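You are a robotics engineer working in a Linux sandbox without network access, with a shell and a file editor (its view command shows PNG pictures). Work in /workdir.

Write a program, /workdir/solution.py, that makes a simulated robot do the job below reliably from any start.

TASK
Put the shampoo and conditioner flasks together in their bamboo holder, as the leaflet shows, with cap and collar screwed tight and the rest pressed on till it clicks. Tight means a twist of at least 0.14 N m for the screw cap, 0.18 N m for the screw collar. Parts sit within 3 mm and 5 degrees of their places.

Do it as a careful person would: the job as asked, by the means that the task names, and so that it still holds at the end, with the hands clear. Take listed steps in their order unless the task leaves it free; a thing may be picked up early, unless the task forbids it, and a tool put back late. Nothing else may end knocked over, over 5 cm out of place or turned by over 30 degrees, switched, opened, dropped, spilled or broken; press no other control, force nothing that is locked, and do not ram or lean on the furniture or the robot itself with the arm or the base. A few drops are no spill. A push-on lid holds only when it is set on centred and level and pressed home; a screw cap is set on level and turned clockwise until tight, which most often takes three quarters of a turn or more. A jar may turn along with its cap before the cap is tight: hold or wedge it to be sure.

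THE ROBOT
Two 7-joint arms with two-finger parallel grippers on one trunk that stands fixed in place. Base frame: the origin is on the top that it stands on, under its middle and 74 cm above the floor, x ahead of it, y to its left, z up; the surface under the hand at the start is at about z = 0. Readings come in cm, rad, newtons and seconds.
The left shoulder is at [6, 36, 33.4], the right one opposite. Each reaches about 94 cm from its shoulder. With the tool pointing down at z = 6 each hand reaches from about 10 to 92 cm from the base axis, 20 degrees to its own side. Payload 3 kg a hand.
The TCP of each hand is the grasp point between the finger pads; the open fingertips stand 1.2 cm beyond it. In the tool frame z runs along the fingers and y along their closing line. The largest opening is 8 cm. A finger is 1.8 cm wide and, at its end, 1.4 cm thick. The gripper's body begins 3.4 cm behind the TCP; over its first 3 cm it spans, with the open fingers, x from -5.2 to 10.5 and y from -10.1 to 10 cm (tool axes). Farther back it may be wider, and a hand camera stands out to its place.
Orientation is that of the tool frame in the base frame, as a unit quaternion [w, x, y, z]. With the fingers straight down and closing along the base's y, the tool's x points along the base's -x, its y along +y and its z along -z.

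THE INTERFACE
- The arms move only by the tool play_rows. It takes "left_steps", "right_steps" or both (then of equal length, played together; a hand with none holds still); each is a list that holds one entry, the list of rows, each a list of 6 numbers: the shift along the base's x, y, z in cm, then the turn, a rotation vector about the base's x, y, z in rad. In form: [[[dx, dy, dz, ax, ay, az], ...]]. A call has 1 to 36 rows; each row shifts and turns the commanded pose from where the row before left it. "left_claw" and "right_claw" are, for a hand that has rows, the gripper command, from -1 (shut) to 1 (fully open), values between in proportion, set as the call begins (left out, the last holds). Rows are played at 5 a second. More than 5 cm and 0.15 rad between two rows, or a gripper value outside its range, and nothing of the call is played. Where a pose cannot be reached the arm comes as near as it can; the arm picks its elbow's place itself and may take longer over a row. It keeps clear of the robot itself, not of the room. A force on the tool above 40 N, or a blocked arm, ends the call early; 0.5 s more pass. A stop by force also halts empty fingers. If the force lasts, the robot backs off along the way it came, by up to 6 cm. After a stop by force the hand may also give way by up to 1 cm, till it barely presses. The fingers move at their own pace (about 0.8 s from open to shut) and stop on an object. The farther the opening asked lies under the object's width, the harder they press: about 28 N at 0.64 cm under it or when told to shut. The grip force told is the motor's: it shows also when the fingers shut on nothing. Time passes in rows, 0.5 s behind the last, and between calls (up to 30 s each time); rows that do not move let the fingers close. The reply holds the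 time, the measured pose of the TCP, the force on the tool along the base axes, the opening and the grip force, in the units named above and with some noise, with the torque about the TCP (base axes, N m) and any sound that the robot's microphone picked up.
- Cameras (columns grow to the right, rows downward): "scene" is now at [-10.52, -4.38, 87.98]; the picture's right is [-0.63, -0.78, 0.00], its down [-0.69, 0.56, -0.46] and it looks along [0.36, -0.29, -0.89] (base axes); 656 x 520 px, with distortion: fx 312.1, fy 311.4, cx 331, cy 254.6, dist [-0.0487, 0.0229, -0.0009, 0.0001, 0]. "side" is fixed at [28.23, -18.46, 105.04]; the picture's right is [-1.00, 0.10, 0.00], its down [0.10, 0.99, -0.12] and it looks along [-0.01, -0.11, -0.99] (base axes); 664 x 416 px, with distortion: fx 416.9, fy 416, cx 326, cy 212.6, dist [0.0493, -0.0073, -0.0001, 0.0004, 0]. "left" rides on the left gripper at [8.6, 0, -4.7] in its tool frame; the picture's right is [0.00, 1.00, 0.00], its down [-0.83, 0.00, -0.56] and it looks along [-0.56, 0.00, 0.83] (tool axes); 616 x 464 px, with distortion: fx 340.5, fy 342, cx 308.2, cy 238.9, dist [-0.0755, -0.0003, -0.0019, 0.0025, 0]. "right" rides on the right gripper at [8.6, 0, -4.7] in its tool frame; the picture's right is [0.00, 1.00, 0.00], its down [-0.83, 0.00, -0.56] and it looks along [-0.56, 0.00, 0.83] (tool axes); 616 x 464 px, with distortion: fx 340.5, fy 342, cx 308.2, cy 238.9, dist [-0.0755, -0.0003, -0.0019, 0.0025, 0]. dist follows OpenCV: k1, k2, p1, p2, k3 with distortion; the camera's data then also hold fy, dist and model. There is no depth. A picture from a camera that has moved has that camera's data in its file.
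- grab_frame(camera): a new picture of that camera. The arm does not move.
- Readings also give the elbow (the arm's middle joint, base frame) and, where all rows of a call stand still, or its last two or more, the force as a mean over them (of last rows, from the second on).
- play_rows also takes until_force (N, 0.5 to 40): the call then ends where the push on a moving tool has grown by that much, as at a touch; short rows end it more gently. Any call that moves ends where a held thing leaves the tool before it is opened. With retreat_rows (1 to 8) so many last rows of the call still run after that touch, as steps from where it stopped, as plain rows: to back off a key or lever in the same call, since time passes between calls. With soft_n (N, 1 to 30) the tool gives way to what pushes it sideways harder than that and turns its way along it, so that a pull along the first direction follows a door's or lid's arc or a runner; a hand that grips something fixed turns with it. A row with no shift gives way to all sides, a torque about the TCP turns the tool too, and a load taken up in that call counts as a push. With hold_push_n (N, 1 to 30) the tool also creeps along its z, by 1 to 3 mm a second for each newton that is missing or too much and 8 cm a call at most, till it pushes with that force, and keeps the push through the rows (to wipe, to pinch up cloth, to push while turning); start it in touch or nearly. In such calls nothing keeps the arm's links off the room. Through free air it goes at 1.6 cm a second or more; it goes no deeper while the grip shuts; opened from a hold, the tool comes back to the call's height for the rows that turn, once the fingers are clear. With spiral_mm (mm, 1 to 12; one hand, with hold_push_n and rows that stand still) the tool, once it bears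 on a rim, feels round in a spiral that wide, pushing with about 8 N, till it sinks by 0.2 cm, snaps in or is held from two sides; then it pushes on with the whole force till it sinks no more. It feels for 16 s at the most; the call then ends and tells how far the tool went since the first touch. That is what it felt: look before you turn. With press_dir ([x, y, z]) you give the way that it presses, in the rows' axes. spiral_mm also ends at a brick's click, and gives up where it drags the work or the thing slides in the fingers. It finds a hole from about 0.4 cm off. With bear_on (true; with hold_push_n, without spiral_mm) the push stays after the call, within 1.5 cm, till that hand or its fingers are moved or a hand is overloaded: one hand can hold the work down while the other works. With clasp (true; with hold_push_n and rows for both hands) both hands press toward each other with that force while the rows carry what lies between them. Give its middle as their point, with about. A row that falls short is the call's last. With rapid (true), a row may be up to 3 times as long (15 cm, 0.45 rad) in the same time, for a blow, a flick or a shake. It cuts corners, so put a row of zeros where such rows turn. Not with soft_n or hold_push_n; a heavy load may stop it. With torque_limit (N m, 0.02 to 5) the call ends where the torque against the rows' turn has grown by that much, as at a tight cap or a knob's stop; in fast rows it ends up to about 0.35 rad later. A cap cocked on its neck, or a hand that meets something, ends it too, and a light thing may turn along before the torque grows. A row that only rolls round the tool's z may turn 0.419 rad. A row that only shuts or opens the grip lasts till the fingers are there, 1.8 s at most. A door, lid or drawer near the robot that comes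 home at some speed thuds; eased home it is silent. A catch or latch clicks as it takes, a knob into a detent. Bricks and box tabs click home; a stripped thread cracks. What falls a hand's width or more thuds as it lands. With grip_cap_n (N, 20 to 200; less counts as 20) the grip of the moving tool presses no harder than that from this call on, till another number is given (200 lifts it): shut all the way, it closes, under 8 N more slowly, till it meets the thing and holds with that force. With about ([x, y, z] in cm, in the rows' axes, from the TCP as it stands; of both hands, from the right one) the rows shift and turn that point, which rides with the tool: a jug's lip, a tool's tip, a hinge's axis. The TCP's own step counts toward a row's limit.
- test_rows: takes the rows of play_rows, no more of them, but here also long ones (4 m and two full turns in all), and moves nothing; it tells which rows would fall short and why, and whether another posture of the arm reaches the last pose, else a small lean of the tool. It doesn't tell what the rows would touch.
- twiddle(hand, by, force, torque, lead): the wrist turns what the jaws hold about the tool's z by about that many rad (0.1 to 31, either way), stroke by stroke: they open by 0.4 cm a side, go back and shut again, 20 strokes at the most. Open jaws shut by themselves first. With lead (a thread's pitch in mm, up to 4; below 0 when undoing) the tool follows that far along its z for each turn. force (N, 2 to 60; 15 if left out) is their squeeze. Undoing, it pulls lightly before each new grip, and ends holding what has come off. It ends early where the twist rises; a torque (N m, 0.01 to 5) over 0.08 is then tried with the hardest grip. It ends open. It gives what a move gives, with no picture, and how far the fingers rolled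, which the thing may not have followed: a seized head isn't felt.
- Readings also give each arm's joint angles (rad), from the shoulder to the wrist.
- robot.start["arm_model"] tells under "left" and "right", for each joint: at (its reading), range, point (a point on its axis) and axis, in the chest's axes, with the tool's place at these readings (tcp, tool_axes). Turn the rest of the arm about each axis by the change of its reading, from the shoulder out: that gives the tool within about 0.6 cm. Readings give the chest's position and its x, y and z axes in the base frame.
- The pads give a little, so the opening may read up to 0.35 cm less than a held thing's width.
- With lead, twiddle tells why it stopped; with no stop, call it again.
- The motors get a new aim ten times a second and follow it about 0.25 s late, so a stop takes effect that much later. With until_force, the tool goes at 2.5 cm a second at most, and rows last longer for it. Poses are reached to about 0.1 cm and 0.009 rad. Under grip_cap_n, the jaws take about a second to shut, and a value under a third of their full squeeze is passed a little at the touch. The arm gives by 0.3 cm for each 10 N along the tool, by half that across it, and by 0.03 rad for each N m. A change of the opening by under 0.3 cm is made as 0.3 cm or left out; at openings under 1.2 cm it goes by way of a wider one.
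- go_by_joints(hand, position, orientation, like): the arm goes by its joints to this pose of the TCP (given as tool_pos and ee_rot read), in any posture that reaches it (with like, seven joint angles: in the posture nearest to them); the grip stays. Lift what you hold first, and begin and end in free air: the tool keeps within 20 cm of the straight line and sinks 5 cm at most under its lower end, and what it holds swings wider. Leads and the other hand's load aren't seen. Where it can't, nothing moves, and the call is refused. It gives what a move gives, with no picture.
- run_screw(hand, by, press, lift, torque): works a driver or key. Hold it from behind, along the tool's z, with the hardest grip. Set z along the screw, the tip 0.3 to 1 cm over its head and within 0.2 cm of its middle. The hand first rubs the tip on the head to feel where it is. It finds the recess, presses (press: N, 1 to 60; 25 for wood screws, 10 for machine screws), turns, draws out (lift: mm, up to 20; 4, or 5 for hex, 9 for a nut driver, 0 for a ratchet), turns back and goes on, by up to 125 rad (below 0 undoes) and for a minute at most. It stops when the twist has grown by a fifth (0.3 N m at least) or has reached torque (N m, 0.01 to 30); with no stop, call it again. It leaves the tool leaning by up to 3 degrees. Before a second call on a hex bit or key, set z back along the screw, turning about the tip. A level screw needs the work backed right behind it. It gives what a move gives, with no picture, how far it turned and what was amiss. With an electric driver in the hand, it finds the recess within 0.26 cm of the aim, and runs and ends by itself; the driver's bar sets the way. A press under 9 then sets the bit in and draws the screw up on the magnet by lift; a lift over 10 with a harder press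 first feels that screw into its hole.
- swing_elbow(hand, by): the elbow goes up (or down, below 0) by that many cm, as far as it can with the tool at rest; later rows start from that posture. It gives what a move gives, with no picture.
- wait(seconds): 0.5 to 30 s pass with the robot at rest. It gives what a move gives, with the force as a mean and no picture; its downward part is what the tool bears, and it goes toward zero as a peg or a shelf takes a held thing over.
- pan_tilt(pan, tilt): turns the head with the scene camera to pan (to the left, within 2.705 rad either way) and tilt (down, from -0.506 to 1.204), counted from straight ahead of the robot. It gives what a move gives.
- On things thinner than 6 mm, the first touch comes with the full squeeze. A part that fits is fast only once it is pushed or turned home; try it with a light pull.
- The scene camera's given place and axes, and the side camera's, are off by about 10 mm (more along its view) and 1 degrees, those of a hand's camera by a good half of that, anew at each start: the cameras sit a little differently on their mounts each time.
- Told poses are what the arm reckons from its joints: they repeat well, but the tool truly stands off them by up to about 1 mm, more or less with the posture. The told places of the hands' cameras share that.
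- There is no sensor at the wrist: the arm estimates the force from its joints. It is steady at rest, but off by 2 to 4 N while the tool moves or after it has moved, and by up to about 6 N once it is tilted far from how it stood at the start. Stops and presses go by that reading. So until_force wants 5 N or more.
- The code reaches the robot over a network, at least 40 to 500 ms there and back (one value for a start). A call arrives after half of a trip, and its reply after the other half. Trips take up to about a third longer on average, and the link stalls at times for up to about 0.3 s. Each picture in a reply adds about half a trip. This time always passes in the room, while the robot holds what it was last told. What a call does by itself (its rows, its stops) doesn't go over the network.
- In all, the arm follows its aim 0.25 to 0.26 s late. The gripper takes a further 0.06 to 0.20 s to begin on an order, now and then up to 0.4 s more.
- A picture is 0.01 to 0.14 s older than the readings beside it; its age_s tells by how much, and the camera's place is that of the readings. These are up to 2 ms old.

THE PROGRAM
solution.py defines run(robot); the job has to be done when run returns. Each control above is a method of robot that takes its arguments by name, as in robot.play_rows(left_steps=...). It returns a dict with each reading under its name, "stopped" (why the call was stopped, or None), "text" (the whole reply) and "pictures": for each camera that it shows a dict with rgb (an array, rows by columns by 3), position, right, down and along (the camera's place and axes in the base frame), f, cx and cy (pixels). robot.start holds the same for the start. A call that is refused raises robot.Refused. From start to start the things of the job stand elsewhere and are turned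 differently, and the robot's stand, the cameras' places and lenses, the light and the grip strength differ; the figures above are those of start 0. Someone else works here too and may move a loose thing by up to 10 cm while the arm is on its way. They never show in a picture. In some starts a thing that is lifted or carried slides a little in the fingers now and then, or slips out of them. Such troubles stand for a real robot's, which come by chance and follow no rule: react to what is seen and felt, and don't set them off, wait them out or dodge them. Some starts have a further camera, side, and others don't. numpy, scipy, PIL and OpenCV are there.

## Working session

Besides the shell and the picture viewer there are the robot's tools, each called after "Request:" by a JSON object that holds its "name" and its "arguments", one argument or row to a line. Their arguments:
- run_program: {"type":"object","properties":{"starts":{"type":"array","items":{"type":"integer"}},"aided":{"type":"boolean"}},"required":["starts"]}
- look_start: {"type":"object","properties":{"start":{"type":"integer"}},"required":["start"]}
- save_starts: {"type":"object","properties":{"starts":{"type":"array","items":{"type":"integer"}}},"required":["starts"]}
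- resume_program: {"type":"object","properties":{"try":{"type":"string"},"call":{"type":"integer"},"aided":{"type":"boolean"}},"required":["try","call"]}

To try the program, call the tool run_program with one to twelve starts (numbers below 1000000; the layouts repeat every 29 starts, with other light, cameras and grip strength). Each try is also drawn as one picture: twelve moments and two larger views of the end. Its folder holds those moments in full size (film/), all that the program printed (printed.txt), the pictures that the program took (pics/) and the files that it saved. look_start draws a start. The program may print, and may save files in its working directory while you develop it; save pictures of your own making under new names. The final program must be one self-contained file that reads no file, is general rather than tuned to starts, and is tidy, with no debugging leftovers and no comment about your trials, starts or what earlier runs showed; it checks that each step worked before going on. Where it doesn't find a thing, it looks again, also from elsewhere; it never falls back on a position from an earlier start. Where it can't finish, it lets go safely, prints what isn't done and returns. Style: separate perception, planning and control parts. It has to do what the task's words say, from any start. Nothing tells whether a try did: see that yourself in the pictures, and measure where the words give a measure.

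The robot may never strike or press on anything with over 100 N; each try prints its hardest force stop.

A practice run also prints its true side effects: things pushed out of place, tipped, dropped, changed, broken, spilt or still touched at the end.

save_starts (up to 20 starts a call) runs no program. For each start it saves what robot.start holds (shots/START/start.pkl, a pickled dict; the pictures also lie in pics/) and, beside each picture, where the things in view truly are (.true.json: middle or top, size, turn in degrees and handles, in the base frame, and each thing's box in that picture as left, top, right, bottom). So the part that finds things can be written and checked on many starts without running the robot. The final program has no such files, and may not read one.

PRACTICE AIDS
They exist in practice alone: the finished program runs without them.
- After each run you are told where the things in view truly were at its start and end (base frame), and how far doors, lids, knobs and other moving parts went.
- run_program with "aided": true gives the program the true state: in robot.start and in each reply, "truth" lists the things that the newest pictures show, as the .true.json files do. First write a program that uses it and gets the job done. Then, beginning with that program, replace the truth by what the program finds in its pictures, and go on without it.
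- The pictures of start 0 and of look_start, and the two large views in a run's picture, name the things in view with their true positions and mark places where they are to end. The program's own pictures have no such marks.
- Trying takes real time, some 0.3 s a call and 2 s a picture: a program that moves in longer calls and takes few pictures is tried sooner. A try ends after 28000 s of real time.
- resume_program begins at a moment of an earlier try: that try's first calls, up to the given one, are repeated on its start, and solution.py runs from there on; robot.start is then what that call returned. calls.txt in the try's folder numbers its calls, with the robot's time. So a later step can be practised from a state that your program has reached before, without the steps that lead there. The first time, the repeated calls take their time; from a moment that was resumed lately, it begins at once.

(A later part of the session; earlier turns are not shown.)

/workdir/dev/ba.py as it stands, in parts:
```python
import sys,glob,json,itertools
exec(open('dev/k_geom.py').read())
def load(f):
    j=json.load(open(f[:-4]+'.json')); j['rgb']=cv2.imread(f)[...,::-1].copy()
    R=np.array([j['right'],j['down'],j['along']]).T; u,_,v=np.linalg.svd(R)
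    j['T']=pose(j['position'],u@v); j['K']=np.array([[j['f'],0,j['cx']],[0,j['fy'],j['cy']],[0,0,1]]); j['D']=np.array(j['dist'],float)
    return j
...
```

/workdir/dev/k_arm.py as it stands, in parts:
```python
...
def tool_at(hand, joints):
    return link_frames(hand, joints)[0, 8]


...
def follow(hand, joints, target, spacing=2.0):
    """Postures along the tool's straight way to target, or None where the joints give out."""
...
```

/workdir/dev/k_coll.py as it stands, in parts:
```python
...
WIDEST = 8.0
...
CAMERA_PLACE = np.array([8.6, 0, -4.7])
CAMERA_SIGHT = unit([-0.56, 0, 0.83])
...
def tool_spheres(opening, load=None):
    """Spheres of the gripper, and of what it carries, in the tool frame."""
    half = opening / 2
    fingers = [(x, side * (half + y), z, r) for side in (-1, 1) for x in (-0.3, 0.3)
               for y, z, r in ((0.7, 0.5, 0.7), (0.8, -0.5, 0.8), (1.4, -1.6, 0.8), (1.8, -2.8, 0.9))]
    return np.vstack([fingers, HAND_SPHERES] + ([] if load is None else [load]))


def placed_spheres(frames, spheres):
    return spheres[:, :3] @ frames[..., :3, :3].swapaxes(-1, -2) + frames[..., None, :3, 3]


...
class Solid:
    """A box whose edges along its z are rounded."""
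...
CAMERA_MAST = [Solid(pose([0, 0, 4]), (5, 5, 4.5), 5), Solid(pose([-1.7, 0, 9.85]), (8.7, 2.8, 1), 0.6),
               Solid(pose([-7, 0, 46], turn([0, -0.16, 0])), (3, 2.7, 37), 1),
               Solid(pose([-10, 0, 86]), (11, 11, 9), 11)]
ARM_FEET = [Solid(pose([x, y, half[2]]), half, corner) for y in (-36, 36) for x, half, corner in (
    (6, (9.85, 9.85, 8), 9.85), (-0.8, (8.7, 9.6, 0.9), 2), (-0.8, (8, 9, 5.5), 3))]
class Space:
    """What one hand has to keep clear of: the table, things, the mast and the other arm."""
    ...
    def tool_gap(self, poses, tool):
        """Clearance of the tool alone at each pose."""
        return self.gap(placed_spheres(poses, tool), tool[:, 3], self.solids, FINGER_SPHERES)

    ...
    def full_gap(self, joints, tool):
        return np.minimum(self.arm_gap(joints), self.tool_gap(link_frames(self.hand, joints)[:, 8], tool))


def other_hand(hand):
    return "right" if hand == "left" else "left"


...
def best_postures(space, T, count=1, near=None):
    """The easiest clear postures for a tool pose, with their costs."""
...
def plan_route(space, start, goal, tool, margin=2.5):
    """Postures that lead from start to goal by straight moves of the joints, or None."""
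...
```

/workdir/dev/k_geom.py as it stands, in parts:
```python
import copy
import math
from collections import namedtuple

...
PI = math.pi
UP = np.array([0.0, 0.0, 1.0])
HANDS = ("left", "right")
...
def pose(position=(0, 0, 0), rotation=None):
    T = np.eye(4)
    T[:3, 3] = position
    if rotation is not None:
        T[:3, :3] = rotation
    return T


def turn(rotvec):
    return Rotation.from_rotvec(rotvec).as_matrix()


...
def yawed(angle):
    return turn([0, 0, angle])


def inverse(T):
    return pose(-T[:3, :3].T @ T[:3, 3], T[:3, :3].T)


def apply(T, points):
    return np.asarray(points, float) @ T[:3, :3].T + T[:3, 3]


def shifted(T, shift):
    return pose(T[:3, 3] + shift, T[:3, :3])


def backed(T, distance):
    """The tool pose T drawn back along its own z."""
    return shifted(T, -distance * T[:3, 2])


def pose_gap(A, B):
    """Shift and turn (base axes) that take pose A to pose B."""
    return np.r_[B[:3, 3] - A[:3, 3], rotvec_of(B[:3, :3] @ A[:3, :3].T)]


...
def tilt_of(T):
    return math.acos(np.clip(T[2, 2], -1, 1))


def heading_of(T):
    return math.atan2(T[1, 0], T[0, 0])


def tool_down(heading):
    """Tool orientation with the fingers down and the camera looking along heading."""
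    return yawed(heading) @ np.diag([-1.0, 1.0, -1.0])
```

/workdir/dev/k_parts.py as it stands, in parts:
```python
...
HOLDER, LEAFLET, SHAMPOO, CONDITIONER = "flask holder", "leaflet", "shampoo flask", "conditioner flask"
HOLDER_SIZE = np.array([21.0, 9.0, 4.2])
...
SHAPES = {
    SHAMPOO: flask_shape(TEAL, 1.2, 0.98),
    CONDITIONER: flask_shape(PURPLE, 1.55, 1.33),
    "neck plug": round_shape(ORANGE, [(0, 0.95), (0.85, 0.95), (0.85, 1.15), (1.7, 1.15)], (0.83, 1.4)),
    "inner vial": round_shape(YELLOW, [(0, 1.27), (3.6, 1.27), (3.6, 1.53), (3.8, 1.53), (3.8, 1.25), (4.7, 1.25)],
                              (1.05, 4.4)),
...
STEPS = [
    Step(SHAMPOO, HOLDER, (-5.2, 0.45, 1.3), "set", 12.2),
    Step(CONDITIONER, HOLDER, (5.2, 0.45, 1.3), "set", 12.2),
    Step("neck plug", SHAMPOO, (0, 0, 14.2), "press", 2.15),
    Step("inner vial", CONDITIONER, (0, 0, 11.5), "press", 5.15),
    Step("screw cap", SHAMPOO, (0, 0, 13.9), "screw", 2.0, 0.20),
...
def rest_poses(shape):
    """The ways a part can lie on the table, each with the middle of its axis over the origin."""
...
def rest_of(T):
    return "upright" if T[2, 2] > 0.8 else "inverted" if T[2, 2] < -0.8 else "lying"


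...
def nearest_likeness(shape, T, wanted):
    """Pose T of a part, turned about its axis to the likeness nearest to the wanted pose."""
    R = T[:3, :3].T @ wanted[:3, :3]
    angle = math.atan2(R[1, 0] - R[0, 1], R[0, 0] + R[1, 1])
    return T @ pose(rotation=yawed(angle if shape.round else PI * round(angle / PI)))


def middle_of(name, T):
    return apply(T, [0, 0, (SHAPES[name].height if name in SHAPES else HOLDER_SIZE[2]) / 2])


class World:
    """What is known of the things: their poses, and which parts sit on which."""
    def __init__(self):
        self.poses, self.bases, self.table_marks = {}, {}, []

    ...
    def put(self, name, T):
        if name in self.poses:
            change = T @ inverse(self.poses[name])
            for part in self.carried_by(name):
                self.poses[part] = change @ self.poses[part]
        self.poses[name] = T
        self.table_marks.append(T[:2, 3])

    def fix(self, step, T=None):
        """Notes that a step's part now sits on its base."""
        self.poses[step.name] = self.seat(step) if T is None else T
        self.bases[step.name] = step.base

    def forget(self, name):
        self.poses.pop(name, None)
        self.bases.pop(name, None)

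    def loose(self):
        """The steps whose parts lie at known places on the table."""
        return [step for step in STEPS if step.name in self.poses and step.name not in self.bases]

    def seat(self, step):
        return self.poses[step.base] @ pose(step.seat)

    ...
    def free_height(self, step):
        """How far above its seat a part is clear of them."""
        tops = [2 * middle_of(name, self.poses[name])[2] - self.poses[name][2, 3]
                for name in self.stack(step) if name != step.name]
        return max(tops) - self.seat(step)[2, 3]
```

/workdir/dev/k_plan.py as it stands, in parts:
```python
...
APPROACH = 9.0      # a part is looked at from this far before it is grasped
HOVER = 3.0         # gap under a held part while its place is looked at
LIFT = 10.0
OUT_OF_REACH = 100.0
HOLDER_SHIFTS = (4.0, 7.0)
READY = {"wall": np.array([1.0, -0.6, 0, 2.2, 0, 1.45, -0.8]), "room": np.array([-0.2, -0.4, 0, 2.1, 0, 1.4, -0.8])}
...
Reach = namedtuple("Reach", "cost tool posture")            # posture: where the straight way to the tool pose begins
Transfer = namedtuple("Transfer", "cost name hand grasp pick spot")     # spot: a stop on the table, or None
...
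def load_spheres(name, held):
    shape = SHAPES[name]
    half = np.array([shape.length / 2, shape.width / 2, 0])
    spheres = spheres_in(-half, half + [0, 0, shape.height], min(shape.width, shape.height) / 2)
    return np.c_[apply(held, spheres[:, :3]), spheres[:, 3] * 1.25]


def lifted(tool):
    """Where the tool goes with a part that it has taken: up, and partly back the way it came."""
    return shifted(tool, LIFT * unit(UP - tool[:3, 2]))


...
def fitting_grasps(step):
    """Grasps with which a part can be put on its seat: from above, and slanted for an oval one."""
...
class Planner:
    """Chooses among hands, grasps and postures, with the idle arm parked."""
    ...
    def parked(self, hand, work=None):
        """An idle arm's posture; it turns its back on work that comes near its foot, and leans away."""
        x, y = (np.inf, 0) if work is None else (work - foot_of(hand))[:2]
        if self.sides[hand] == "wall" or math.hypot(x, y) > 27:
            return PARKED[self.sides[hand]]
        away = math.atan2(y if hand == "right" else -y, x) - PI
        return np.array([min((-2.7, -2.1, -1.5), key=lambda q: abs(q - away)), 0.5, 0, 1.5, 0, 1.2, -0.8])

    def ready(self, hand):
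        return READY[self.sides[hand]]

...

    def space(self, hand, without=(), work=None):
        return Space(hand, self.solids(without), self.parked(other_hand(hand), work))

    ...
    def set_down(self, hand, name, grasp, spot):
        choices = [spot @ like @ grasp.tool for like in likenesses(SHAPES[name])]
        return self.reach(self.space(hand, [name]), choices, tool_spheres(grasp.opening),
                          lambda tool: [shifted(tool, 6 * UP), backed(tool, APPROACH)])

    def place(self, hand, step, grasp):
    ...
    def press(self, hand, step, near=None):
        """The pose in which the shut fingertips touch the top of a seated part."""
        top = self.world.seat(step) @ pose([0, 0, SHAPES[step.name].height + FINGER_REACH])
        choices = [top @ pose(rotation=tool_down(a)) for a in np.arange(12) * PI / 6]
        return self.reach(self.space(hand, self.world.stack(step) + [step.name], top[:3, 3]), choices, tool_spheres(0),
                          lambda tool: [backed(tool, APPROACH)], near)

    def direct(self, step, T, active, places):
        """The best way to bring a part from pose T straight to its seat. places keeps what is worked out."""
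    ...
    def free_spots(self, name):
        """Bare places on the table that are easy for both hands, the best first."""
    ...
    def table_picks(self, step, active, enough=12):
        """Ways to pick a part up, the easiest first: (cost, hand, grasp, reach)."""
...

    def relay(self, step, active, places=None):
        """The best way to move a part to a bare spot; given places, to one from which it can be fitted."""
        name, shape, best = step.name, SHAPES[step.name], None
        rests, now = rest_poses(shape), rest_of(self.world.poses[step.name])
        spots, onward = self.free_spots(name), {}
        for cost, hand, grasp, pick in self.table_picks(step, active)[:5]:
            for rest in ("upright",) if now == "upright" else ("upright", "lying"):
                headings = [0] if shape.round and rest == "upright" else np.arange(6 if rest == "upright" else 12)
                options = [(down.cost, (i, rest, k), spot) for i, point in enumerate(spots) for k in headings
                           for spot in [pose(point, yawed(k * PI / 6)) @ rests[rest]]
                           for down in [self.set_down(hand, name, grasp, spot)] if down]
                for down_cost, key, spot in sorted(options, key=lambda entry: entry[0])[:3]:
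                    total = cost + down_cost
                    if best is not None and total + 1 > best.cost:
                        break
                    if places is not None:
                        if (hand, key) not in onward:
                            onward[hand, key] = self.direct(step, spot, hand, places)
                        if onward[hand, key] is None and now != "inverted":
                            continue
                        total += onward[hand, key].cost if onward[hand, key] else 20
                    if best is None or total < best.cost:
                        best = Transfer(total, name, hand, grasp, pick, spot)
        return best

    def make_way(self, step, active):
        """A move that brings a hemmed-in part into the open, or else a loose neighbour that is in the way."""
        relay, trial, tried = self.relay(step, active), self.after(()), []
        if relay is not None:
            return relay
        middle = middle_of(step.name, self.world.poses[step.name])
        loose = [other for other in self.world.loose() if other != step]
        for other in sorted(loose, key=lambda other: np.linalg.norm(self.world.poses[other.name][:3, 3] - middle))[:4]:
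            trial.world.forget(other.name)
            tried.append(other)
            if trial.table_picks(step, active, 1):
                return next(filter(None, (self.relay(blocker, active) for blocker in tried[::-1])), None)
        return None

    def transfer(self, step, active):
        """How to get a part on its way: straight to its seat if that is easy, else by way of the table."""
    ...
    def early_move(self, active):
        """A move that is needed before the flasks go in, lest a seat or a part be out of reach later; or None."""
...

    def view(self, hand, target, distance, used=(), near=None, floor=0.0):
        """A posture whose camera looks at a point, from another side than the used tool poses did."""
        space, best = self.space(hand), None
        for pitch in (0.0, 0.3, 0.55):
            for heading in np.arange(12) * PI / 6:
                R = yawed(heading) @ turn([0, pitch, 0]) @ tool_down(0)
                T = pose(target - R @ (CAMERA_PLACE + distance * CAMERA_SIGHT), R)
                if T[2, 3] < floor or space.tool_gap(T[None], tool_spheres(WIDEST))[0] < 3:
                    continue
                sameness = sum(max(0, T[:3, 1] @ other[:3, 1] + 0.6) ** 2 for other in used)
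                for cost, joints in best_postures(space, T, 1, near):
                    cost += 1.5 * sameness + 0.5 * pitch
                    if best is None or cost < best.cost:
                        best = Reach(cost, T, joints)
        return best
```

```bash
cd /workdir; cat > dev/k_arms.py <<'E'


# --------------------------------------------------------------------------
# Control: single moves of the arms
# --------------------------------------------------------------------------

class Setback(Exception):
    """Something did not go as planned; the step is worth another try."""


class Failure(Exception):
    """The job cannot be finished."""


class Arms:
    def __init__(self, robot):
        self.robot, self.state, self.clicks = robot, robot.start, 0

    def call(self, control, **arguments):
        reply = getattr(self.robot, control)(**arguments)
        if "left_tool_pos" in reply:
            self.state = reply
        self.clicks += len(re.findall(r"heard:.*(?:snap|click)", reply.get("text", "")))
        return reply

    def joints(self, hand):
        return np.array(self.state[hand + "_joint angles"], float)

    def tool(self, hand):
        w, x, y, z = self.state[hand + "_ee_rot"]
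        return pose(self.state[hand + "_tool_pos"], Rotation.from_quat([x, y, z, w]).as_matrix())

    def opening(self, hand):
        return self.state[hand + "_opening"]

    def picture(self, camera):
        return self.call("grab_frame", camera=camera)["pictures"][camera]

    def play(self, hand, rows, **options):
        """Plays rows; tells why they were stopped, or None."""
        return self.call("play_rows", **{hand + "_steps": [np.array(rows, float).tolist()]}, **options)["stopped"]

    def line(self, hand, target, stride=3.0, rest=0, **options):
        """Moves the tool straight to a pose; tells why it was stopped, or None."""
        gap = pose_gap(self.tool(hand), target)
        count = max(1, math.ceil(max(np.linalg.norm(gap[:3]) / stride, np.linalg.norm(gap[3:]) / 0.12)))
        rows = [gap / count] * count + [np.zeros(6)] * rest
        for first in range(0, len(rows), 36):
            stopped = self.play(hand, rows[first:first + 36], **options)
            if stopped:
                return stopped
        return None

    def move(self, hand, target, stride=3.0, **options):
        """A straight move through free air that has to arrive."""
        stopped = self.line(hand, target, stride, **options)
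        gap = pose_gap(self.tool(hand), target)
        if np.linalg.norm(gap[:3]) > 0.6 or np.linalg.norm(gap[3:]) > 0.06:
            raise Setback(f"the {hand} hand fell short ({stopped})")

    def align(self, hand, target):
        """A straight move, corrected until the tool stands exactly at the pose."""
        self.move(hand, target, 1.5, rest=1)
        for _ in range(2):
            gap = pose_gap(self.tool(hand), target)
            if np.linalg.norm(gap[:2]) > 0.035 or np.linalg.norm(gap[3:]) > 0.008:
                self.play(hand, [gap, np.zeros(6)])

    def grip(self, hand, opening):
        self.play(hand, [np.zeros(6)], **{hand + "_claw": min(opening, WIDEST) / 4 - 1})

    def push_down(self, hand, force, rows=5, **options):
        self.play(hand, np.zeros((rows, 6)), hold_push_n=force, press_dir=[0, 0, -1], **options)

    def swing(self, hand, joints, splits=3):
        """Goes to a posture by the joints, in shorter legs if the robot finds no way in one."""
        T = tool_at(hand, joints)
        x, y, z, w = Rotation.from_matrix(T[:3, :3]).as_quat().tolist()
        try:
            stopped = self.call("go_by_joints", hand=hand, position=T[:3, 3].tolist(), orientation=[w, x, y, z],
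                                like=joints.tolist())["stopped"]
        except self.robot.Refused as refusal:
            if not splits:
                raise Setback(f"the {hand} arm has no way ({refusal})") from None
            self.swing(hand, (self.joints(hand) + joints) / 2, splits - 1)
            self.swing(hand, joints, splits - 1)
            return
        if stopped:
            raise Setback(f"the {hand} arm was stopped ({stopped})")

    def raise_both(self, height):
        rows = [[[0, 0, height / 4, 0, 0, 0]] * 4]
        self.call("play_rows", left_steps=rows, right_steps=rows)
E
cat > dev/k_job.py <<'E'


# --------------------------------------------------------------------------
# Control: the job
# --------------------------------------------------------------------------

TRIES = 8
TOUCH = 7.0         # force that counts as a touch
PRESS = 30.0
THREAD_PITCH = 3.0  # mm
THREAD_RISE = 0.6   # a cap rests this far above its seat before it is turned
SEATED = 0.28       # a part this near its seat's height is home


class Job:
    def __init__(self, robot):
        self.arms, self.world = Arms(robot), World()
        self.eyes, self.planner = Eyes(self.world), None
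        self.hand = None                    # the hand at work
        self.parked = {}                    # hand: posture
        self.held, self.grasp = None, None
        self.done, self.clicked, self.tight = [], set(), set()

    # ---- getting about

    def spheres(self, hand):
        carrying = self.held and hand == self.hand
        return tool_spheres(self.arms.opening(hand), load_spheres(self.held, inverse(self.grasp.tool)) if carrying else None)

    def travel(self, hand, posture):
        solids = self.planner.solids([self.held]) + self.planner.unknown_solids()
        space = Space(hand, solids, self.arms.joints(other_hand(hand)))
        route = plan_route(space, self.arms.joints(hand), posture, self.spheres(hand))
        if route is None:
            raise Setback(f"no clear route for the {hand} arm")
        for waypoint in route:
            self.arms.swing(hand, waypoint)
        self.parked.pop(hand, None)

    def park(self, hand, posture):
        if hand not in self.parked:
            self.travel(hand, self.planner.ready(hand))
        self.travel(hand, posture)
        self.parked[hand] = posture

    def use(self, hand, work=None):
        """Makes this the hand at work, with the other arm out of the way of the work."""
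        idle = other_hand(hand)
        posture = self.planner.parked(idle, work)
        if idle not in self.parked or (posture is not self.planner.parked(idle) and (posture != self.parked[idle]).any()):
            self.park(idle, posture)
        self.hand = hand
        if hand in self.parked:
            self.travel(hand, self.planner.ready(hand))

    def back_off(self, distance=APPROACH):
        self.arms.line(self.hand, backed(self.arms.tool(self.hand), distance))

    # ---- looking

    def see(self, camera=None):
        camera = camera or self.hand
        picture = self.arms.picture(camera)
        if self.held:
            self.world.poses[self.held] = self.arms.tool(self.hand) @ inverse(self.grasp.tool)
        joints = {hand: self.arms.joints(hand) for hand in HANDS}
        return self.eyes.view(camera, picture, joints, None if camera == "scene" else self.arms.opening(camera))

    def look_at(self, target, distance, used):
        """A picture of a point from a side that none of the used tool poses had; None if there is no such view."""
        reach = self.planner.view(self.hand, target, distance, self.spheres(self.hand), used, self.arms.joints(self.hand))
        if reach is None:
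            return None
        used.append(reach.tool)
        self.travel(self.hand, reach.posture)
        return self.see()

    def find_leaflet(self):
        """The leaflet tells on which side the wall is, so it is looked for before the arms swing."""
        pan, tilt = self.arms.state["head pan, tilt"]
        for turned in (0, 0.5, -0.5, 1.1, -1.1):
            if turned:
                self.arms.call("pan_tilt", pan=pan + turned, tilt=tilt - 0.1)
            if self.eyes.discover(self.see("scene"), [LEAFLET]):
                return
        raise Failure("the leaflet is nowhere to be seen")

    def find_missing(self):
        """Looks about, from ever other places, until it is known where every thing is."""
        used, seen = [], []
        for _ in range(30):
            missing = self.world.missing(self.held)
            if not missing:
                return
            self.rise()
            target, distance = self.planner.search_spot(missing[0], seen)
            view = self.look_at(target, distance, used)
            seen.append((target, view))
            if view is not None:
                self.eyes.discover(view, missing)
            if len(seen) % 6 == 0 and not self.held:
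                self.use(other_hand(self.hand))
        raise Failure(f"the {missing[0]} is nowhere to be seen")

    def rise(self):
        """Takes the hand up above whatever may stand unseen on the table."""
        tool = self.arms.tool(self.hand)
        lowest = (placed_spheres(tool, self.spheres(self.hand))[:, 2] - self.spheres(self.hand)[:, 3]).min()
        for target in (shifted(tool, (UNKNOWN_HEIGHT + 1 - lowest) * UP), backed(tool, 6)) if lowest < UNKNOWN_HEIGHT else ():
            way = follow(self.hand, self.arms.joints(self.hand), target)
            if way is not None and self.planner.space(self.hand, [self.held]).full_gap(way, self.spheres(self.hand)).min() > 0.3:
                self.arms.line(self.hand, target)
                return

    def calibrate(self):
        """Finds how the working hand's camera sits on its mount, from views all round the holder."""
        views, used = [], []
        for distance in (38, 27, 33, 24, 30, 36):
            if len(views) >= 4 and self.eyes.calibrate(views):
                return
            view = self.look_at(middle_of(HOLDER, self.world.poses[HOLDER]), distance, used)
            if view is not None:
                self.eyes.review(view)
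                views.append(view)
            if HOLDER in self.world.lost:
                raise Setback("the holder is not where it was")
        if not self.eyes.calibrate(views):
            raise Setback(f"the {self.hand} camera could not be calibrated")

    def prepare(self, hand, work=None):
        self.use(hand, work)
        if hand not in self.eyes.mounts:
            self.calibrate()
            return False
        return True

    def survey(self):
        self.arms.raise_both(12)
        self.find_leaflet()
        self.planner = Planner(self.world)
        hand = min(HANDS, key=lambda hand: self.planner.sides[hand] != "wall")
        self.travel(hand, self.planner.ready(hand))
        self.use(hand)
        self.eyes.discover(self.see("scene"), [HOLDER])

    # ---- taking things up and putting them down

    def sight(self, name):
        """Measures where a thing is now. Plans no longer hold if it, or one near it, has been moved."""
        view, before = self.see(), self.world.poses[name]
        moved = self.eyes.review(view, name, self.held)
        gap = pose_gap(before, self.world.poses[name])
        return view, not moved and np.linalg.norm(gap[:3]) < 1.5 and np.linalg.norm(gap[3:]) < 0.25

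    def take(self, transfer):
        """Closes the fingers on a thing."""
        name, hand, grasp, arms = transfer.name, self.hand, transfer.grasp, self.arms
        arms.grip(hand, grasp.opening)
        self.travel(hand, transfer.pick.posture)
        aim = transfer.pick.tool
        for last in (False, True):
            if not self.sight(name)[1]:
                if last:
                    self.back_off()
                raise Setback(f"things have moved about the {name}")
            T = self.world.poses[name]
            aim = (T if name == HOLDER else nearest_likeness(SHAPES[name], T, aim @ inverse(grasp.tool))) @ grasp.tool
            if not last:
                arms.move(hand, backed(aim, APPROACH / 2))
                arms.move(hand, aim, 0.5, until_force=2 * TOUCH)
            elif np.linalg.norm(pose_gap(arms.tool(hand), aim)[:2]) > 0.1:
                arms.move(hand, aim, 0.5)
        arms.grip(hand, 0)
        if not 0.45 * min(grasp.span, 2) < arms.opening(hand) < grasp.span + 0.45:
            arms.grip(hand, grasp.opening)
            self.back_off()
            raise Setback(f"the {name} is not in the grip as it should be")
        self.held, self.grasp = name, grasp._replace(span=arms.opening(hand))

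    def check_hold(self):
        if self.held and self.arms.opening(self.hand) < 0.4:
            name, self.held = self.held, None
            self.world.lose(name, self.arms.tool(self.hand))
            raise Setback(f"the {name} slipped out of the fingers")

    def measure_hold(self, view):
        """Updates the grasp to how the part really sits in the fingers."""
        T = self.eyes.locate_held(view, self.held)
        if T is not None:
            self.grasp = self.grasp._replace(tool=inverse(T) @ view.tool)

    def aim_for(self, T):
        """The tool pose that brings the held part to pose T."""
        now = self.arms.tool(self.hand) @ inverse(self.grasp.tool)
        return nearest_likeness(SHAPES[self.held], T, now) @ self.grasp.tool

    def release(self):
        self.arms.grip(self.hand, max(self.grasp.opening, self.arms.opening(self.hand) + 1))
        self.held = None

    def lift(self):
        tool = self.arms.tool(self.hand)
        self.arms.line(self.hand, shifted(tool, 0.8 * UP), 0.8)
        self.check_hold()
        self.arms.line(self.hand, lifted(tool), 2)
        self.check_hold()

    def put_down(self, spot=None):
        """Stands or lays the held part on a bare spot of the table."""
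        name, hand = self.held, self.hand
        for _ in range(3):
            spot, reach = self.planner.put_down(hand, name, self.grasp, spot)
            self.travel(hand, reach.posture)
            self.check_hold()
            view = self.see()
            self.measure_hold(view)
            if not self.eyes.review(view, None, name):
                break
            spot = None
        aim = self.aim_for(spot)
        self.arms.move(hand, shifted(aim, 1.2 * UP))
        self.arms.line(hand, shifted(aim, -0.5 * UP), 0.25, until_force=TOUCH - 1)
        self.check_hold()
        self.world.put(name, pose(spot[:3, 3], (aim @ inverse(self.grasp.tool))[:3, :3]))
        self.release()
        self.back_off()
        self.sight(name)

    def slide_holder(self, target):
        shift = target[:3, 3] - self.world.poses[HOLDER][:3, 3]
        tool = self.arms.tool(self.hand)
        self.arms.line(self.hand, shifted(tool, shift), 0.5, until_force=20)
        self.world.put(HOLDER, self.arms.tool(self.hand) @ inverse(tool) @ self.world.poses[HOLDER])
        self.release()
        self.back_off()
        self.sight(HOLDER)

    # ---- fitting

    def height_over_seat(self, step):
        return (self.arms.tool(self.hand) @ inverse(self.grasp.tool))[2, 3] - self.world.seat(step)[2, 3]

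    def hover(self, step):
        """Brings the held part over its seat and measures both; tells whether that is in reach."""
        self.use(self.hand, self.world.seat(step)[:3, 3])
        for _ in range(4):
            self.find_missing()
            reach = self.planner.place(self.hand, step, self.grasp)
            if reach is None:
                return False
            self.travel(self.hand, reach.posture)
            self.check_hold()
            for _ in range(3):
                view, unmoved = self.sight(step.base)
                if not unmoved:
                    break
                self.measure_hold(view)
                above = shifted(self.aim_for(self.world.seat(step)), (self.world.free_height(step) + HOVER / 2) * UP)
                gap = pose_gap(self.arms.tool(self.hand), above)
                if np.linalg.norm(gap[3:]) > 0.35:
                    break
                self.arms.align(self.hand, above)
                self.check_hold()
                if np.linalg.norm(gap[:2]) < 0.25 and np.linalg.norm(gap[3:]) < 0.05:
                    return True
        return False

    def insert(self, step, feel):
        """Lowers the held part onto its seat and presses it on; tells whether it went in."""
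        arms, hand, clicks = self.arms, self.hand, self.arms.clicks
        limit = {"set": 0.5, "press": 0.4, "screw": THREAD_RISE + 0.4}[step.fixing]
        arms.line(hand, shifted(self.aim_for(self.world.seat(step)), -0.5 * UP), 0.35, until_force=TOUCH)
        self.check_hold()
        if feel and self.height_over_seat(step) > limit:
            arms.push_down(hand, 10, spiral_mm=4)
        if step.fixing == "press":
            arms.push_down(hand, PRESS)
        elif self.height_over_seat(step) > limit:
            arms.push_down(hand, 10)
        self.check_hold()
        if arms.clicks > clicks:
            self.clicked.add(step.name)
        return step.name in self.clicked or self.height_over_seat(step) < limit

    def fit(self, step):
        """Puts the held part on its seat and lets go of it."""
        for attempt in range(3):
            if not self.hover(step):
                break
            above = self.arms.tool(self.hand)
            if self.insert(step, feel=attempt > 0):
                self.release()
                self.world.fix(step)
                if step.fixing == "screw":
                    self.screw(step)
                self.back_off()
                return
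            self.arms.line(self.hand, shifted(self.arms.tool(self.hand), (above[2, 3] + 1 - self.arms.tool(self.hand)[2, 3]) * UP), 1)
        raise Setback(f"the {step.name} did not go on")

    def screw(self, step, rise=THREAD_RISE):
        """Turns a cap that lies on its thread, between the open fingers, until it is tight."""
        for _ in range(3):
            upright = self.world.seat(step) @ pose([0, 0, step.grip + rise], tool_down(0))
            heading = heading_of(self.arms.tool(self.hand)) - heading_of(upright)
            self.arms.align(self.hand, pose(upright[:3, 3], yawed(heading) @ upright[:3, :3]))
            reply = self.arms.call("twiddle", hand=self.hand, by=15, force=20, torque=step.twist, lead=THREAD_PITCH)
            if "rose to the torque" in (reply["stopped"] or ""):
                self.tight.add(step.name)
                return
            rise = THREAD_RISE / 2

    def return_to(self, step, reach, opening):
        if reach is None:
            raise Failure(f"the {step.name} is out of reach on its seat")
        self.arms.grip(self.hand, opening)
        self.travel(self.hand, reach.posture)
        if not self.sight(step.base)[1]:
            raise Setback(f"things have moved about the {step.base}")

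    def press_again(self, step):
        """Presses a seated part home with the shut fingertips."""
        reach = self.planner.press(self.hand, step, self.arms.joints(self.hand))
        before, clicks = self.world.seat(step), self.arms.clicks
        self.return_to(step, reach, 0)
        top = shifted(reach.tool, (self.world.seat(step) - before)[:3, 3])
        self.arms.move(self.hand, backed(top, 1.5))
        self.arms.line(self.hand, backed(top, -0.5), 0.3, until_force=TOUCH)
        self.arms.push_down(self.hand, PRESS)
        if self.arms.clicks == clicks:
            self.arms.line(self.hand, backed(self.arms.tool(self.hand), -1.5), 0.1, until_force=PRESS + 3)
        if self.arms.clicks > clicks:
            self.clicked.add(step.name)
        self.back_off()
        self.arms.grip(self.hand, WIDEST)

    def screw_again(self, step, rise):
        """Takes hold of a cap once more; one that stopped too high is eased back before it is turned on."""
        grasp = fitting_grasps(step)[0]
        reach = self.planner.place(self.hand, step, grasp)
        self.return_to(step, reach, grasp.opening)
        aim = pose(self.world.seat(step)[:3, 3] + (step.grip + rise) * UP, reach.tool[:3, :3])
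        self.arms.move(self.hand, backed(aim, 4))
        self.arms.move(self.hand, aim, 0.5, until_force=2 * TOUCH)
        if step.name in self.tight:
            self.tight.remove(step.name)
            self.arms.call("twiddle", hand=self.hand, by=-3, force=20)
            self.arms.grip(self.hand, grasp.opening)
        self.screw(step, rise)
        self.back_off()

    def confirm(self, step):
        """Looks whether a part is home, and presses or turns it again if it is not."""
        used = []
        for attempt in range(4):
            rise = self.eyes.rise_on_seat(self.see(), step)
            for distance in (22, 26) if rise is None else ():
                view = self.look_at(self.world.seat(step)[:3, 3], distance, used)
                rise = rise if rise is not None or view is None else self.eyes.rise_on_seat(view, step)
            if rise is None:
                self.world.lose(step.name, self.world.seat(step))
                raise Setback(f"the {step.name} is not on its seat")
            fast = {"set": True, "press": step.name in self.clicked or attempt > 0, "screw": step.name in self.tight}
            if fast[step.fixing] and (rise < SEATED or (step.name in self.clicked and rise < 2 * SEATED)):
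                self.done.append(step.name)
                return
            if step.fixing == "screw":
                self.screw_again(step, min(rise, 2 * THREAD_RISE))
            else:
                self.press_again(step)
        raise Failure(f"the {step.name} does not go home")

    # ---- the whole

    def carry_out(self, transfer):
        if not self.prepare(transfer.hand, self.world.poses[transfer.name][:3, 3]):
            return
        self.take(transfer)
        if transfer.name == HOLDER:
            self.slide_holder(transfer.spot)
            return
        self.lift()
        if transfer.spot is None:
            self.fit(next(step for step in STEPS if step.name == transfer.name))
        else:
            self.put_down(transfer.spot)

    def advance(self, step):
        """Does the next thing that a step needs."""
        if self.held:
            self.put_down()
        if self.hand not in self.eyes.mounts and HOLDER not in self.world.missing():
            self.calibrate()
        self.find_missing()
        if step.name in self.world.bases:
            self.confirm(step)
            return
        move = None if self.world.bases else self.planner.early_move(self.hand)
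        move = move or self.planner.transfer(step, self.hand)
        if move is None:
            raise Failure(f"there is no way to bring the {step.name} to its seat")
        self.carry_out(move)

    def work(self):
        self.survey()
        for step in STEPS:
            setbacks = 0
            for _ in range(3 * TRIES):
                try:
                    self.advance(step)
                except Setback as setback:
                    setbacks += 1
                    print(f"{step.name}: {setback}")
                    with contextlib.suppress(Setback):
                        self.check_hold()
                if step.name in self.done or setbacks == TRIES:
                    break
            if step.name not in self.done:
                raise Failure(f"the {step.name} could not be fitted")

    def withdraw(self):
        """Puts down what is held and takes the hand clear of the work."""
        if self.held:
            with contextlib.suppress(Setback, Failure, self.arms.robot.Refused):
                self.put_down()
        if self.held:
            self.arms.line(self.hand, shifted(self.arms.tool(self.hand), -40 * UP), 0.5, until_force=TOUCH)
            self.release()
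            self.back_off()
        if self.hand:
            with contextlib.suppress(Setback):
                self.travel(self.hand, self.planner.ready(self.hand))


def run(robot):
    job = Job(robot)
    try:
        job.work()
    except (Failure, Setback, robot.Refused) as problem:
        print(f"Stopped: {problem}.")
    job.withdraw()
    left = [step.name for step in STEPS if step.name not in job.done]
    print("Not done: " + ", ".join(left) if left else "Both flasks are put together in their holder.")
E
python3 - <<'E'
p='dev/k_geom.py'; s=open(p).read(); s=s.replace("import copy\nimport math\n","import contextlib\nimport copy\nimport math\nimport re\n"); open(p,'w').write(s)
p='dev/k_parts.py'; s=open(p).read()
s=s.replace("self.poses, self.bases, self.table_marks = {}, {}, []","self.poses, self.bases, self.lost, self.table_marks = {}, {}, set(), []")
s=s.replace('''        self.poses[name] = T
        self.table_marks.append(T[:2, 3])
''','''        self.poses[name] = T
        self.lost.discard(name)
        self.table_marks.append(T[:2, 3])
''')
a=s.index('    def forget(self'); b=s.index('    def loose(')
s=s[:a]+'''    def lose(self, name, near=None):
        """Notes that a thing is no longer where it was; near is a pose to search from."""
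        self.lost.add(name)
        self.bases.pop(name, None)
        if near is not None:
            self.poses[name] = pose(near[:3, 3] * [1, 1, 0])

    def missing(self, held=None):
        names = [HOLDER, LEAFLET] + [step.name for step in STEPS]
        return [name for name in names if name != held and (name in self.lost or name not in self.poses)]

'''+s[b:]
open(p,'w').write(s)
p='dev/k_plan.py'; s=open(p).read()
s=s.replace("trial.world.forget(other.name)","del trial.world.poses[other.name]")
s=s.replace("LIFT = 10.0\n","LIFT = 10.0\nUNKNOWN_HEIGHT = 16.0   # nothing but the leaflet stands taller on the table\n")
s=s.replace('''    def space(self, hand, without''','''    def unknown_solids(self):
        """Where things may stand that have not been found yet."""
        heights = [SHAPES[name].height if name in SHAPES else HOLDER_SIZE[2] for name in self.world.missing() if name != LEAFLET]
        return [Solid(pose([50, 0, 0]), (50, 90, min(UNKNOWN_HEIGHT, max(heights) + 1)))] if heights else []

    def space(self, hand, without''')
a=s.index('    def relay(self'); b=s.index('    def make_way(')
s=s[:a]+'''    def ways_down(self, hand, name, grasp, points, rests):
        """The ways to set a held part down at some points, the easiest first: (reach, pose of the part)."""
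        shape, found = SHAPES[name], []
        for rest in rests:
            resting = rest_poses(shape)[rest]
            for point in points:
                for k in range(12 if rest == "lying" else 1 if shape.round else 6):
                    spot = pose(point, yawed(k * PI / 6)) @ resting
                    found.append((self.set_down(hand, name, grasp, spot), spot))
        return sorted((way for way in found if way[0]), key=lambda way: way[0].cost)

    def put_down(self, hand, name, grasp, spot=None):
        """A pose on the table for a held part, the given one if it will do, and the reach for it."""
        reach = None if spot is None else self.set_down(hand, name, grasp, spot)
        if reach is not None:
            return spot, reach
        for rest in ("upright", "lying", "inverted"):
            for reach, spot in self.ways_down(hand, name, grasp, self.free_spots(name), [rest]):
                return spot, reach
        raise Failure(f"there is no place to put the {name} down")

    def relay(self, step, active, places=None):
        """The best way to move a part to a bare spot; given places, to one from which it can be fitted."""
        name, now, best = step.name, rest_of(self.world.poses[step.name]), None
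        points, onward = self.free_spots(name), {}
        for cost, hand, grasp, pick in self.table_picks(step, active)[:5]:
            for rest in ("upright",) if now == "upright" else ("upright", "lying"):
                for down, spot in self.ways_down(hand, name, grasp, points, [rest])[:3]:
                    total, key = cost + down.cost, (hand, spot.tobytes())
                    if best is not None and total + 1 > best.cost:
                        break
                    if places is not None:
                        if key not in onward:
                            onward[key] = self.direct(step, spot, hand, places)
                        if onward[key] is None and now != "inverted":
                            continue
                        total += onward[key].cost if onward[key] else 20
                    if best is None or total < best.cost:
                        best = Transfer(total, name, hand, grasp, pick, spot)
        return best

'''+s[b:]
a=s.index('    def view(self')
s=s[:a]+'''    def view(self, hand, target, distance, tool, used, near):
        """A posture whose camera looks at a point, from another side than the used tool poses did."""
        space, best = Space(hand, self.solids() + self.unknown_solids(), self.parked(other_hand(hand))), None
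        for pitch in (0.0, 0.3, 0.55, -0.25):
            for heading in np.arange(12) * PI / 6:
                R = yawed(heading) @ turn([0, pitch, 0]) @ tool_down(0)
                T = pose(target - R @ (CAMERA_PLACE + distance * CAMERA_SIGHT), R)
                sight = np.linspace(apply(T, CAMERA_PLACE), target, 12)[:-2]
                if space.tool_gap(T[None], tool)[0] < 2.5:
                    continue
                hidden = min(solid.distance(sight).min() for solid in space.solids if solid not in self.unknown_solids()) < 1
                sameness = sum(max(0, T[:3, 1] @ other[:3, 1] + 0.6) ** 2 for other in used[-4:])
                for cost, joints in best_postures(space, T, 1, near):
                    cost += 1.5 * sameness + 0.5 * abs(pitch) + 6 * hidden
                    if best is None or cost < best.cost:
                        best = Reach(cost, T, joints)
        return best

    def search_spot(self, name, seen):
        """The next point to look at for a missing thing, and from how far. seen lists (point, view) of earlier looks."""
        known = self.world.poses.get(name, self.world.poses.get(HOLDER))
        middle = np.array([30.0, 0, 0]) if known is None else known[:3, 3] * [1, 1, 0]
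        points = np.array([(x, y, 1.0) for x in range(-2, 76, 3) for y in range(-69, 70, 3)])
        points = points[np.min([solid.distance(points) for solid in self.solids(self.world.lost) + ARM_FEET], 0) > 0.5]
        chance = np.exp(-np.linalg.norm(points - middle, axis=1) / (12 if name in self.world.lost else 25))
        for point, view in seen:
            chance *= np.where(np.linalg.norm(points - point, axis=1) < 8, 0.5, 1)
            if view is not None:
                chance *= 1 - 0.95 * view.coverage(points)
        gain = (np.linalg.norm(points[:, None] - points, axis=-1) < 14) @ chance
        return points[gain.argmax()], 36 if len(seen) < 8 else 28
'''
s=s.replace('''        space, best = Space(hand, self.solids() + self.unknown_solids(), self.parked(other_hand(hand))), None
''','''        things = self.solids(self.world.lost) + CAMERA_MAST + ARM_FEET
        space, best = Space(hand, self.solids() + self.unknown_solids(), self.parked(other_hand(hand))), None
''').replace("for solid in space.solids if solid not in self.unknown_solids()) < 1","for solid in things) < 0.5")
open(p,'w').write(s)
E
cat > dev/x_eyes.py <<'E'


import pickle
class View:
    def coverage(s,P): return 1.0*(np.linalg.norm(P-s.spot,axis=1)<20)
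class Eyes:
    """truth-based stand-in"""
    def __init__(s,world): s.world=world; s.mounts={}; s.log=[]
    def view(s,camera,picture,joints,opening):
        v=View(); v.camera=camera; t=LAST['reply'].get('truth') or []; t=t['things'] if isinstance(t,dict) else t
        v.truth={a['name']:a for a in t}; v.joints=joints; v.opening=opening
        p,a=np.array(picture['position']),np.array(picture['along']); v.spot=p-a*p[2]/a[2]
        C=pose(p,np.c_[picture['right'],picture['down'],picture['along']])
        v.tool=None if camera=='scene' else LAST['job'].arms.tool(camera)
        v.rec=dict(camera=camera,picture=picture,joints=joints,opening=opening,tool=v.tool,truth=v.truth,poses=dict(s.world.poses),bases=dict(s.world.bases),held=LAST['job'].held,asked=[],call=LAST['n'])
        s.log.append(v.rec); return v
    def true(s,t,like=None):
        n=t['name']; R=yawed(math.radians(t['yaw']))
        if n in(HOLDER,LEAFLET): return pose(t['centre'][:2]+[0],R)
        if t['tilt']>45: R=R@turn([math.radians(t['tilt']),0,0])
        T=pose(t['centre'],R)@pose([0,0,-SHAPES[n].height/2])
        if t['tilt']<3 and T[2,3]<.2: T[2,3]=0
        return T if like is None else nearest_likeness(SHAPES[n],T,like)
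    def discover(s,v,names):
        v.rec['asked'].append(('discover',list(names)))
        found=[n for n in names if n in v.truth]
        for n in found: s.world.put(n,s.true(v.truth[n]))
        return found
    def review(s,v,subject=None,held=None):
        v.rec['asked'].append(('review',subject)); moved=[]
        for n,t in v.truth.items():
            if n==held or (n in s.world.bases and n!=subject): continue
            if n in s.world.missing(): s.world.put(n,s.true(t)); continue
            old=s.world.poses[n]; T=s.true(t,old if n in SHAPES else None); g=pose_gap(old,T)
            if np.linalg.norm(g[:3])>1.5 and n!=subject: moved.append(n); print('MOVED',n,g.round(1))
            if n==subject or n in moved: s.world.put(n,T)
        if subject and subject not in v.truth: print('subject not in truth',subject)
        return moved
    def calibrate(s,views):
        views[-1].rec['asked'].append(('calibrate',[v.rec['call'] for v in views])); s.mounts[views[0].camera]=np.eye(4); return True
    def locate_held(s,v,name):
        v.rec['asked'].append(('held',name))
        if name not in v.truth: return None
        T=s.world.poses[name]; d=np.array(v.truth[name]['centre'])-middle_of(name,T); print('   in hand',name,(v.tool[:3,:3].T@d).round(2),v.truth[name]['tilt'],round(math.degrees(tilt_of(T))))
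        return shifted(T,d)
    def rise_on_seat(s,v,step):
        v.rec['asked'].append(('rise',step.name))
        if step.name not in v.truth: return None
        t=v.truth[step.name]; d=s.true(t)[:3,3]-s.world.seat(step)[:3,3]; print('   on seat',step.name,d.round(2),t['tilt'],t['yaw'],t['foot_top_z'])
        return None if np.linalg.norm(d[:2])>1 else d[2]
E
cat > dev/x_log.py <<'E'


import pickle,time,traceback
LAST={'n':0}
def _brief(r,h):
    extra=[l for l in r['text'].split('\n') if not l.startswith(('left','right','chest','head ','head,','t:','stopped','truth'))]
    return f"t={r['t']} p={r[h+'_tool_pos']} F={r[h+'_ft_force']} o={r[h+'_opening']} {(r['stopped'] or '')[:150]} {str(extra)[:200] if extra else ''}"
class Logged:
    def __init__(s,robot): s.r=robot; s.start=robot.start; s.Refused=robot.Refused; s.log=[('start',{},robot.start)]
    def __getattr__(s,name):
        def f(**k):
            LAST['n']+=1
            try: r=getattr(s.r,name)(**k)
            except s.Refused as e:
                s.log.append((name,k,str(e))); print(f"  #{LAST['n']} {name} REFUSED {e}"); raise
            s.log.append((name,k,r)); LAST['reply']=r
            h=k.get('hand') or ('left' if 'left_steps' in k else 'right')
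            opts={a:b for a,b in k.items() if a in('until_force','hold_push_n','spiral_mm','by')}
            if 'left_tool_pos' in r and (opts or r['stopped'] or 'heard' in r['text'] or 'short' in r['text'].split('truth')[0]): print(f"  #{LAST['n']} {name} {h} {opts} {_brief(r,h)}")
            return r
        return f
def _trace(cls,names):
    for n in names:
        def wrap(f,n=n):
            def g(self,*a,**k):
                d=''
                if a and isinstance(a[0],Transfer): d=f"{a[0].name} {a[0].hand} cost {a[0].cost:.1f} lean {math.degrees(math.acos(-a[0].pick.tool[2,2])):.0f} at {a[0].pick.tool[:3,3].round(1)} spot {None if a[0].spot is None else a[0].spot[:3,3].round(1)}"
                elif a and isinstance(a[0],Step): d=a[0].name
                LAST['job']=self; print(f"#{LAST['n']} t={self.arms.state['t']} {n} {d}")
                return f(self,*a,**k)
            return g
        setattr(cls,n,wrap(getattr(cls,n)))
_trace(Job,'survey calibrate carry_out put_down fit confirm press_again screw_again withdraw look_at'.split())
_run=run
def run(robot):
    L=Logged(robot); t0=time.process_time()
    try: _run(L)
    except Exception: traceback.print_exc(file=__import__('sys').stdout)
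    finally:
        print('cpu',round(time.process_time()-t0),'robot time',LAST['job'].arms.state['t'])
        if not getattr(robot,'offline',False):
            pickle.dump(L.log,open('calls.pkl','wb'))
            if hasattr(LAST['job'].eyes,'log'): pickle.dump(LAST['job'].eyes.log,open('views.pkl','wb'))
E
cat > dev/build.sh <<'E'
cd /workdir/dev
case $1 in
aided) cat k_geom.py k_parts.py k_arm.py k_coll.py k_plan.py x_eyes.py k_arms.py k_job.py x_log.py > ../solution.py;;
dev) cat k_head.py k_geom.py k_parts.py k_arm.py k_coll.py k_see.py k_plan.py k_arms.py k_job.py x_log.py > ../solution.py;;
final) cat k_head.py k_geom.py k_parts.py k_arm.py k_coll.py k_see.py k_plan.py k_arms.py k_job.py > ../solution.py;;
esac
E
bash dev/build.sh aided; python3 -c "
import pickle; s=pickle.load(open('shots/3/start.pkl','rb')); print([k for k in s], list(s['pictures']['scene']))"
```

```text
['stopped', 'text', 't', 'left_tool_pos', 'left_ee_rot', 'left_ft_force', 'left_torque', 'left_opening', 'left_grip_force', 'left_joint angles', 'left_elbow', 'right_tool_pos', 'right_ee_rot', 'right_ft_force', 'right_torque', 'right_opening', 'right_grip_force', 'right_joint angles', 'right_elbow', 'chest position', 'chest axes', 'head pan, tilt', 'pictures', 'arm_model'] ['position', 'right', 'down', 'along', 'f', 'cx', 'cy', 'fy', 'dist', 'model', 'age_s', 'rgb']
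```

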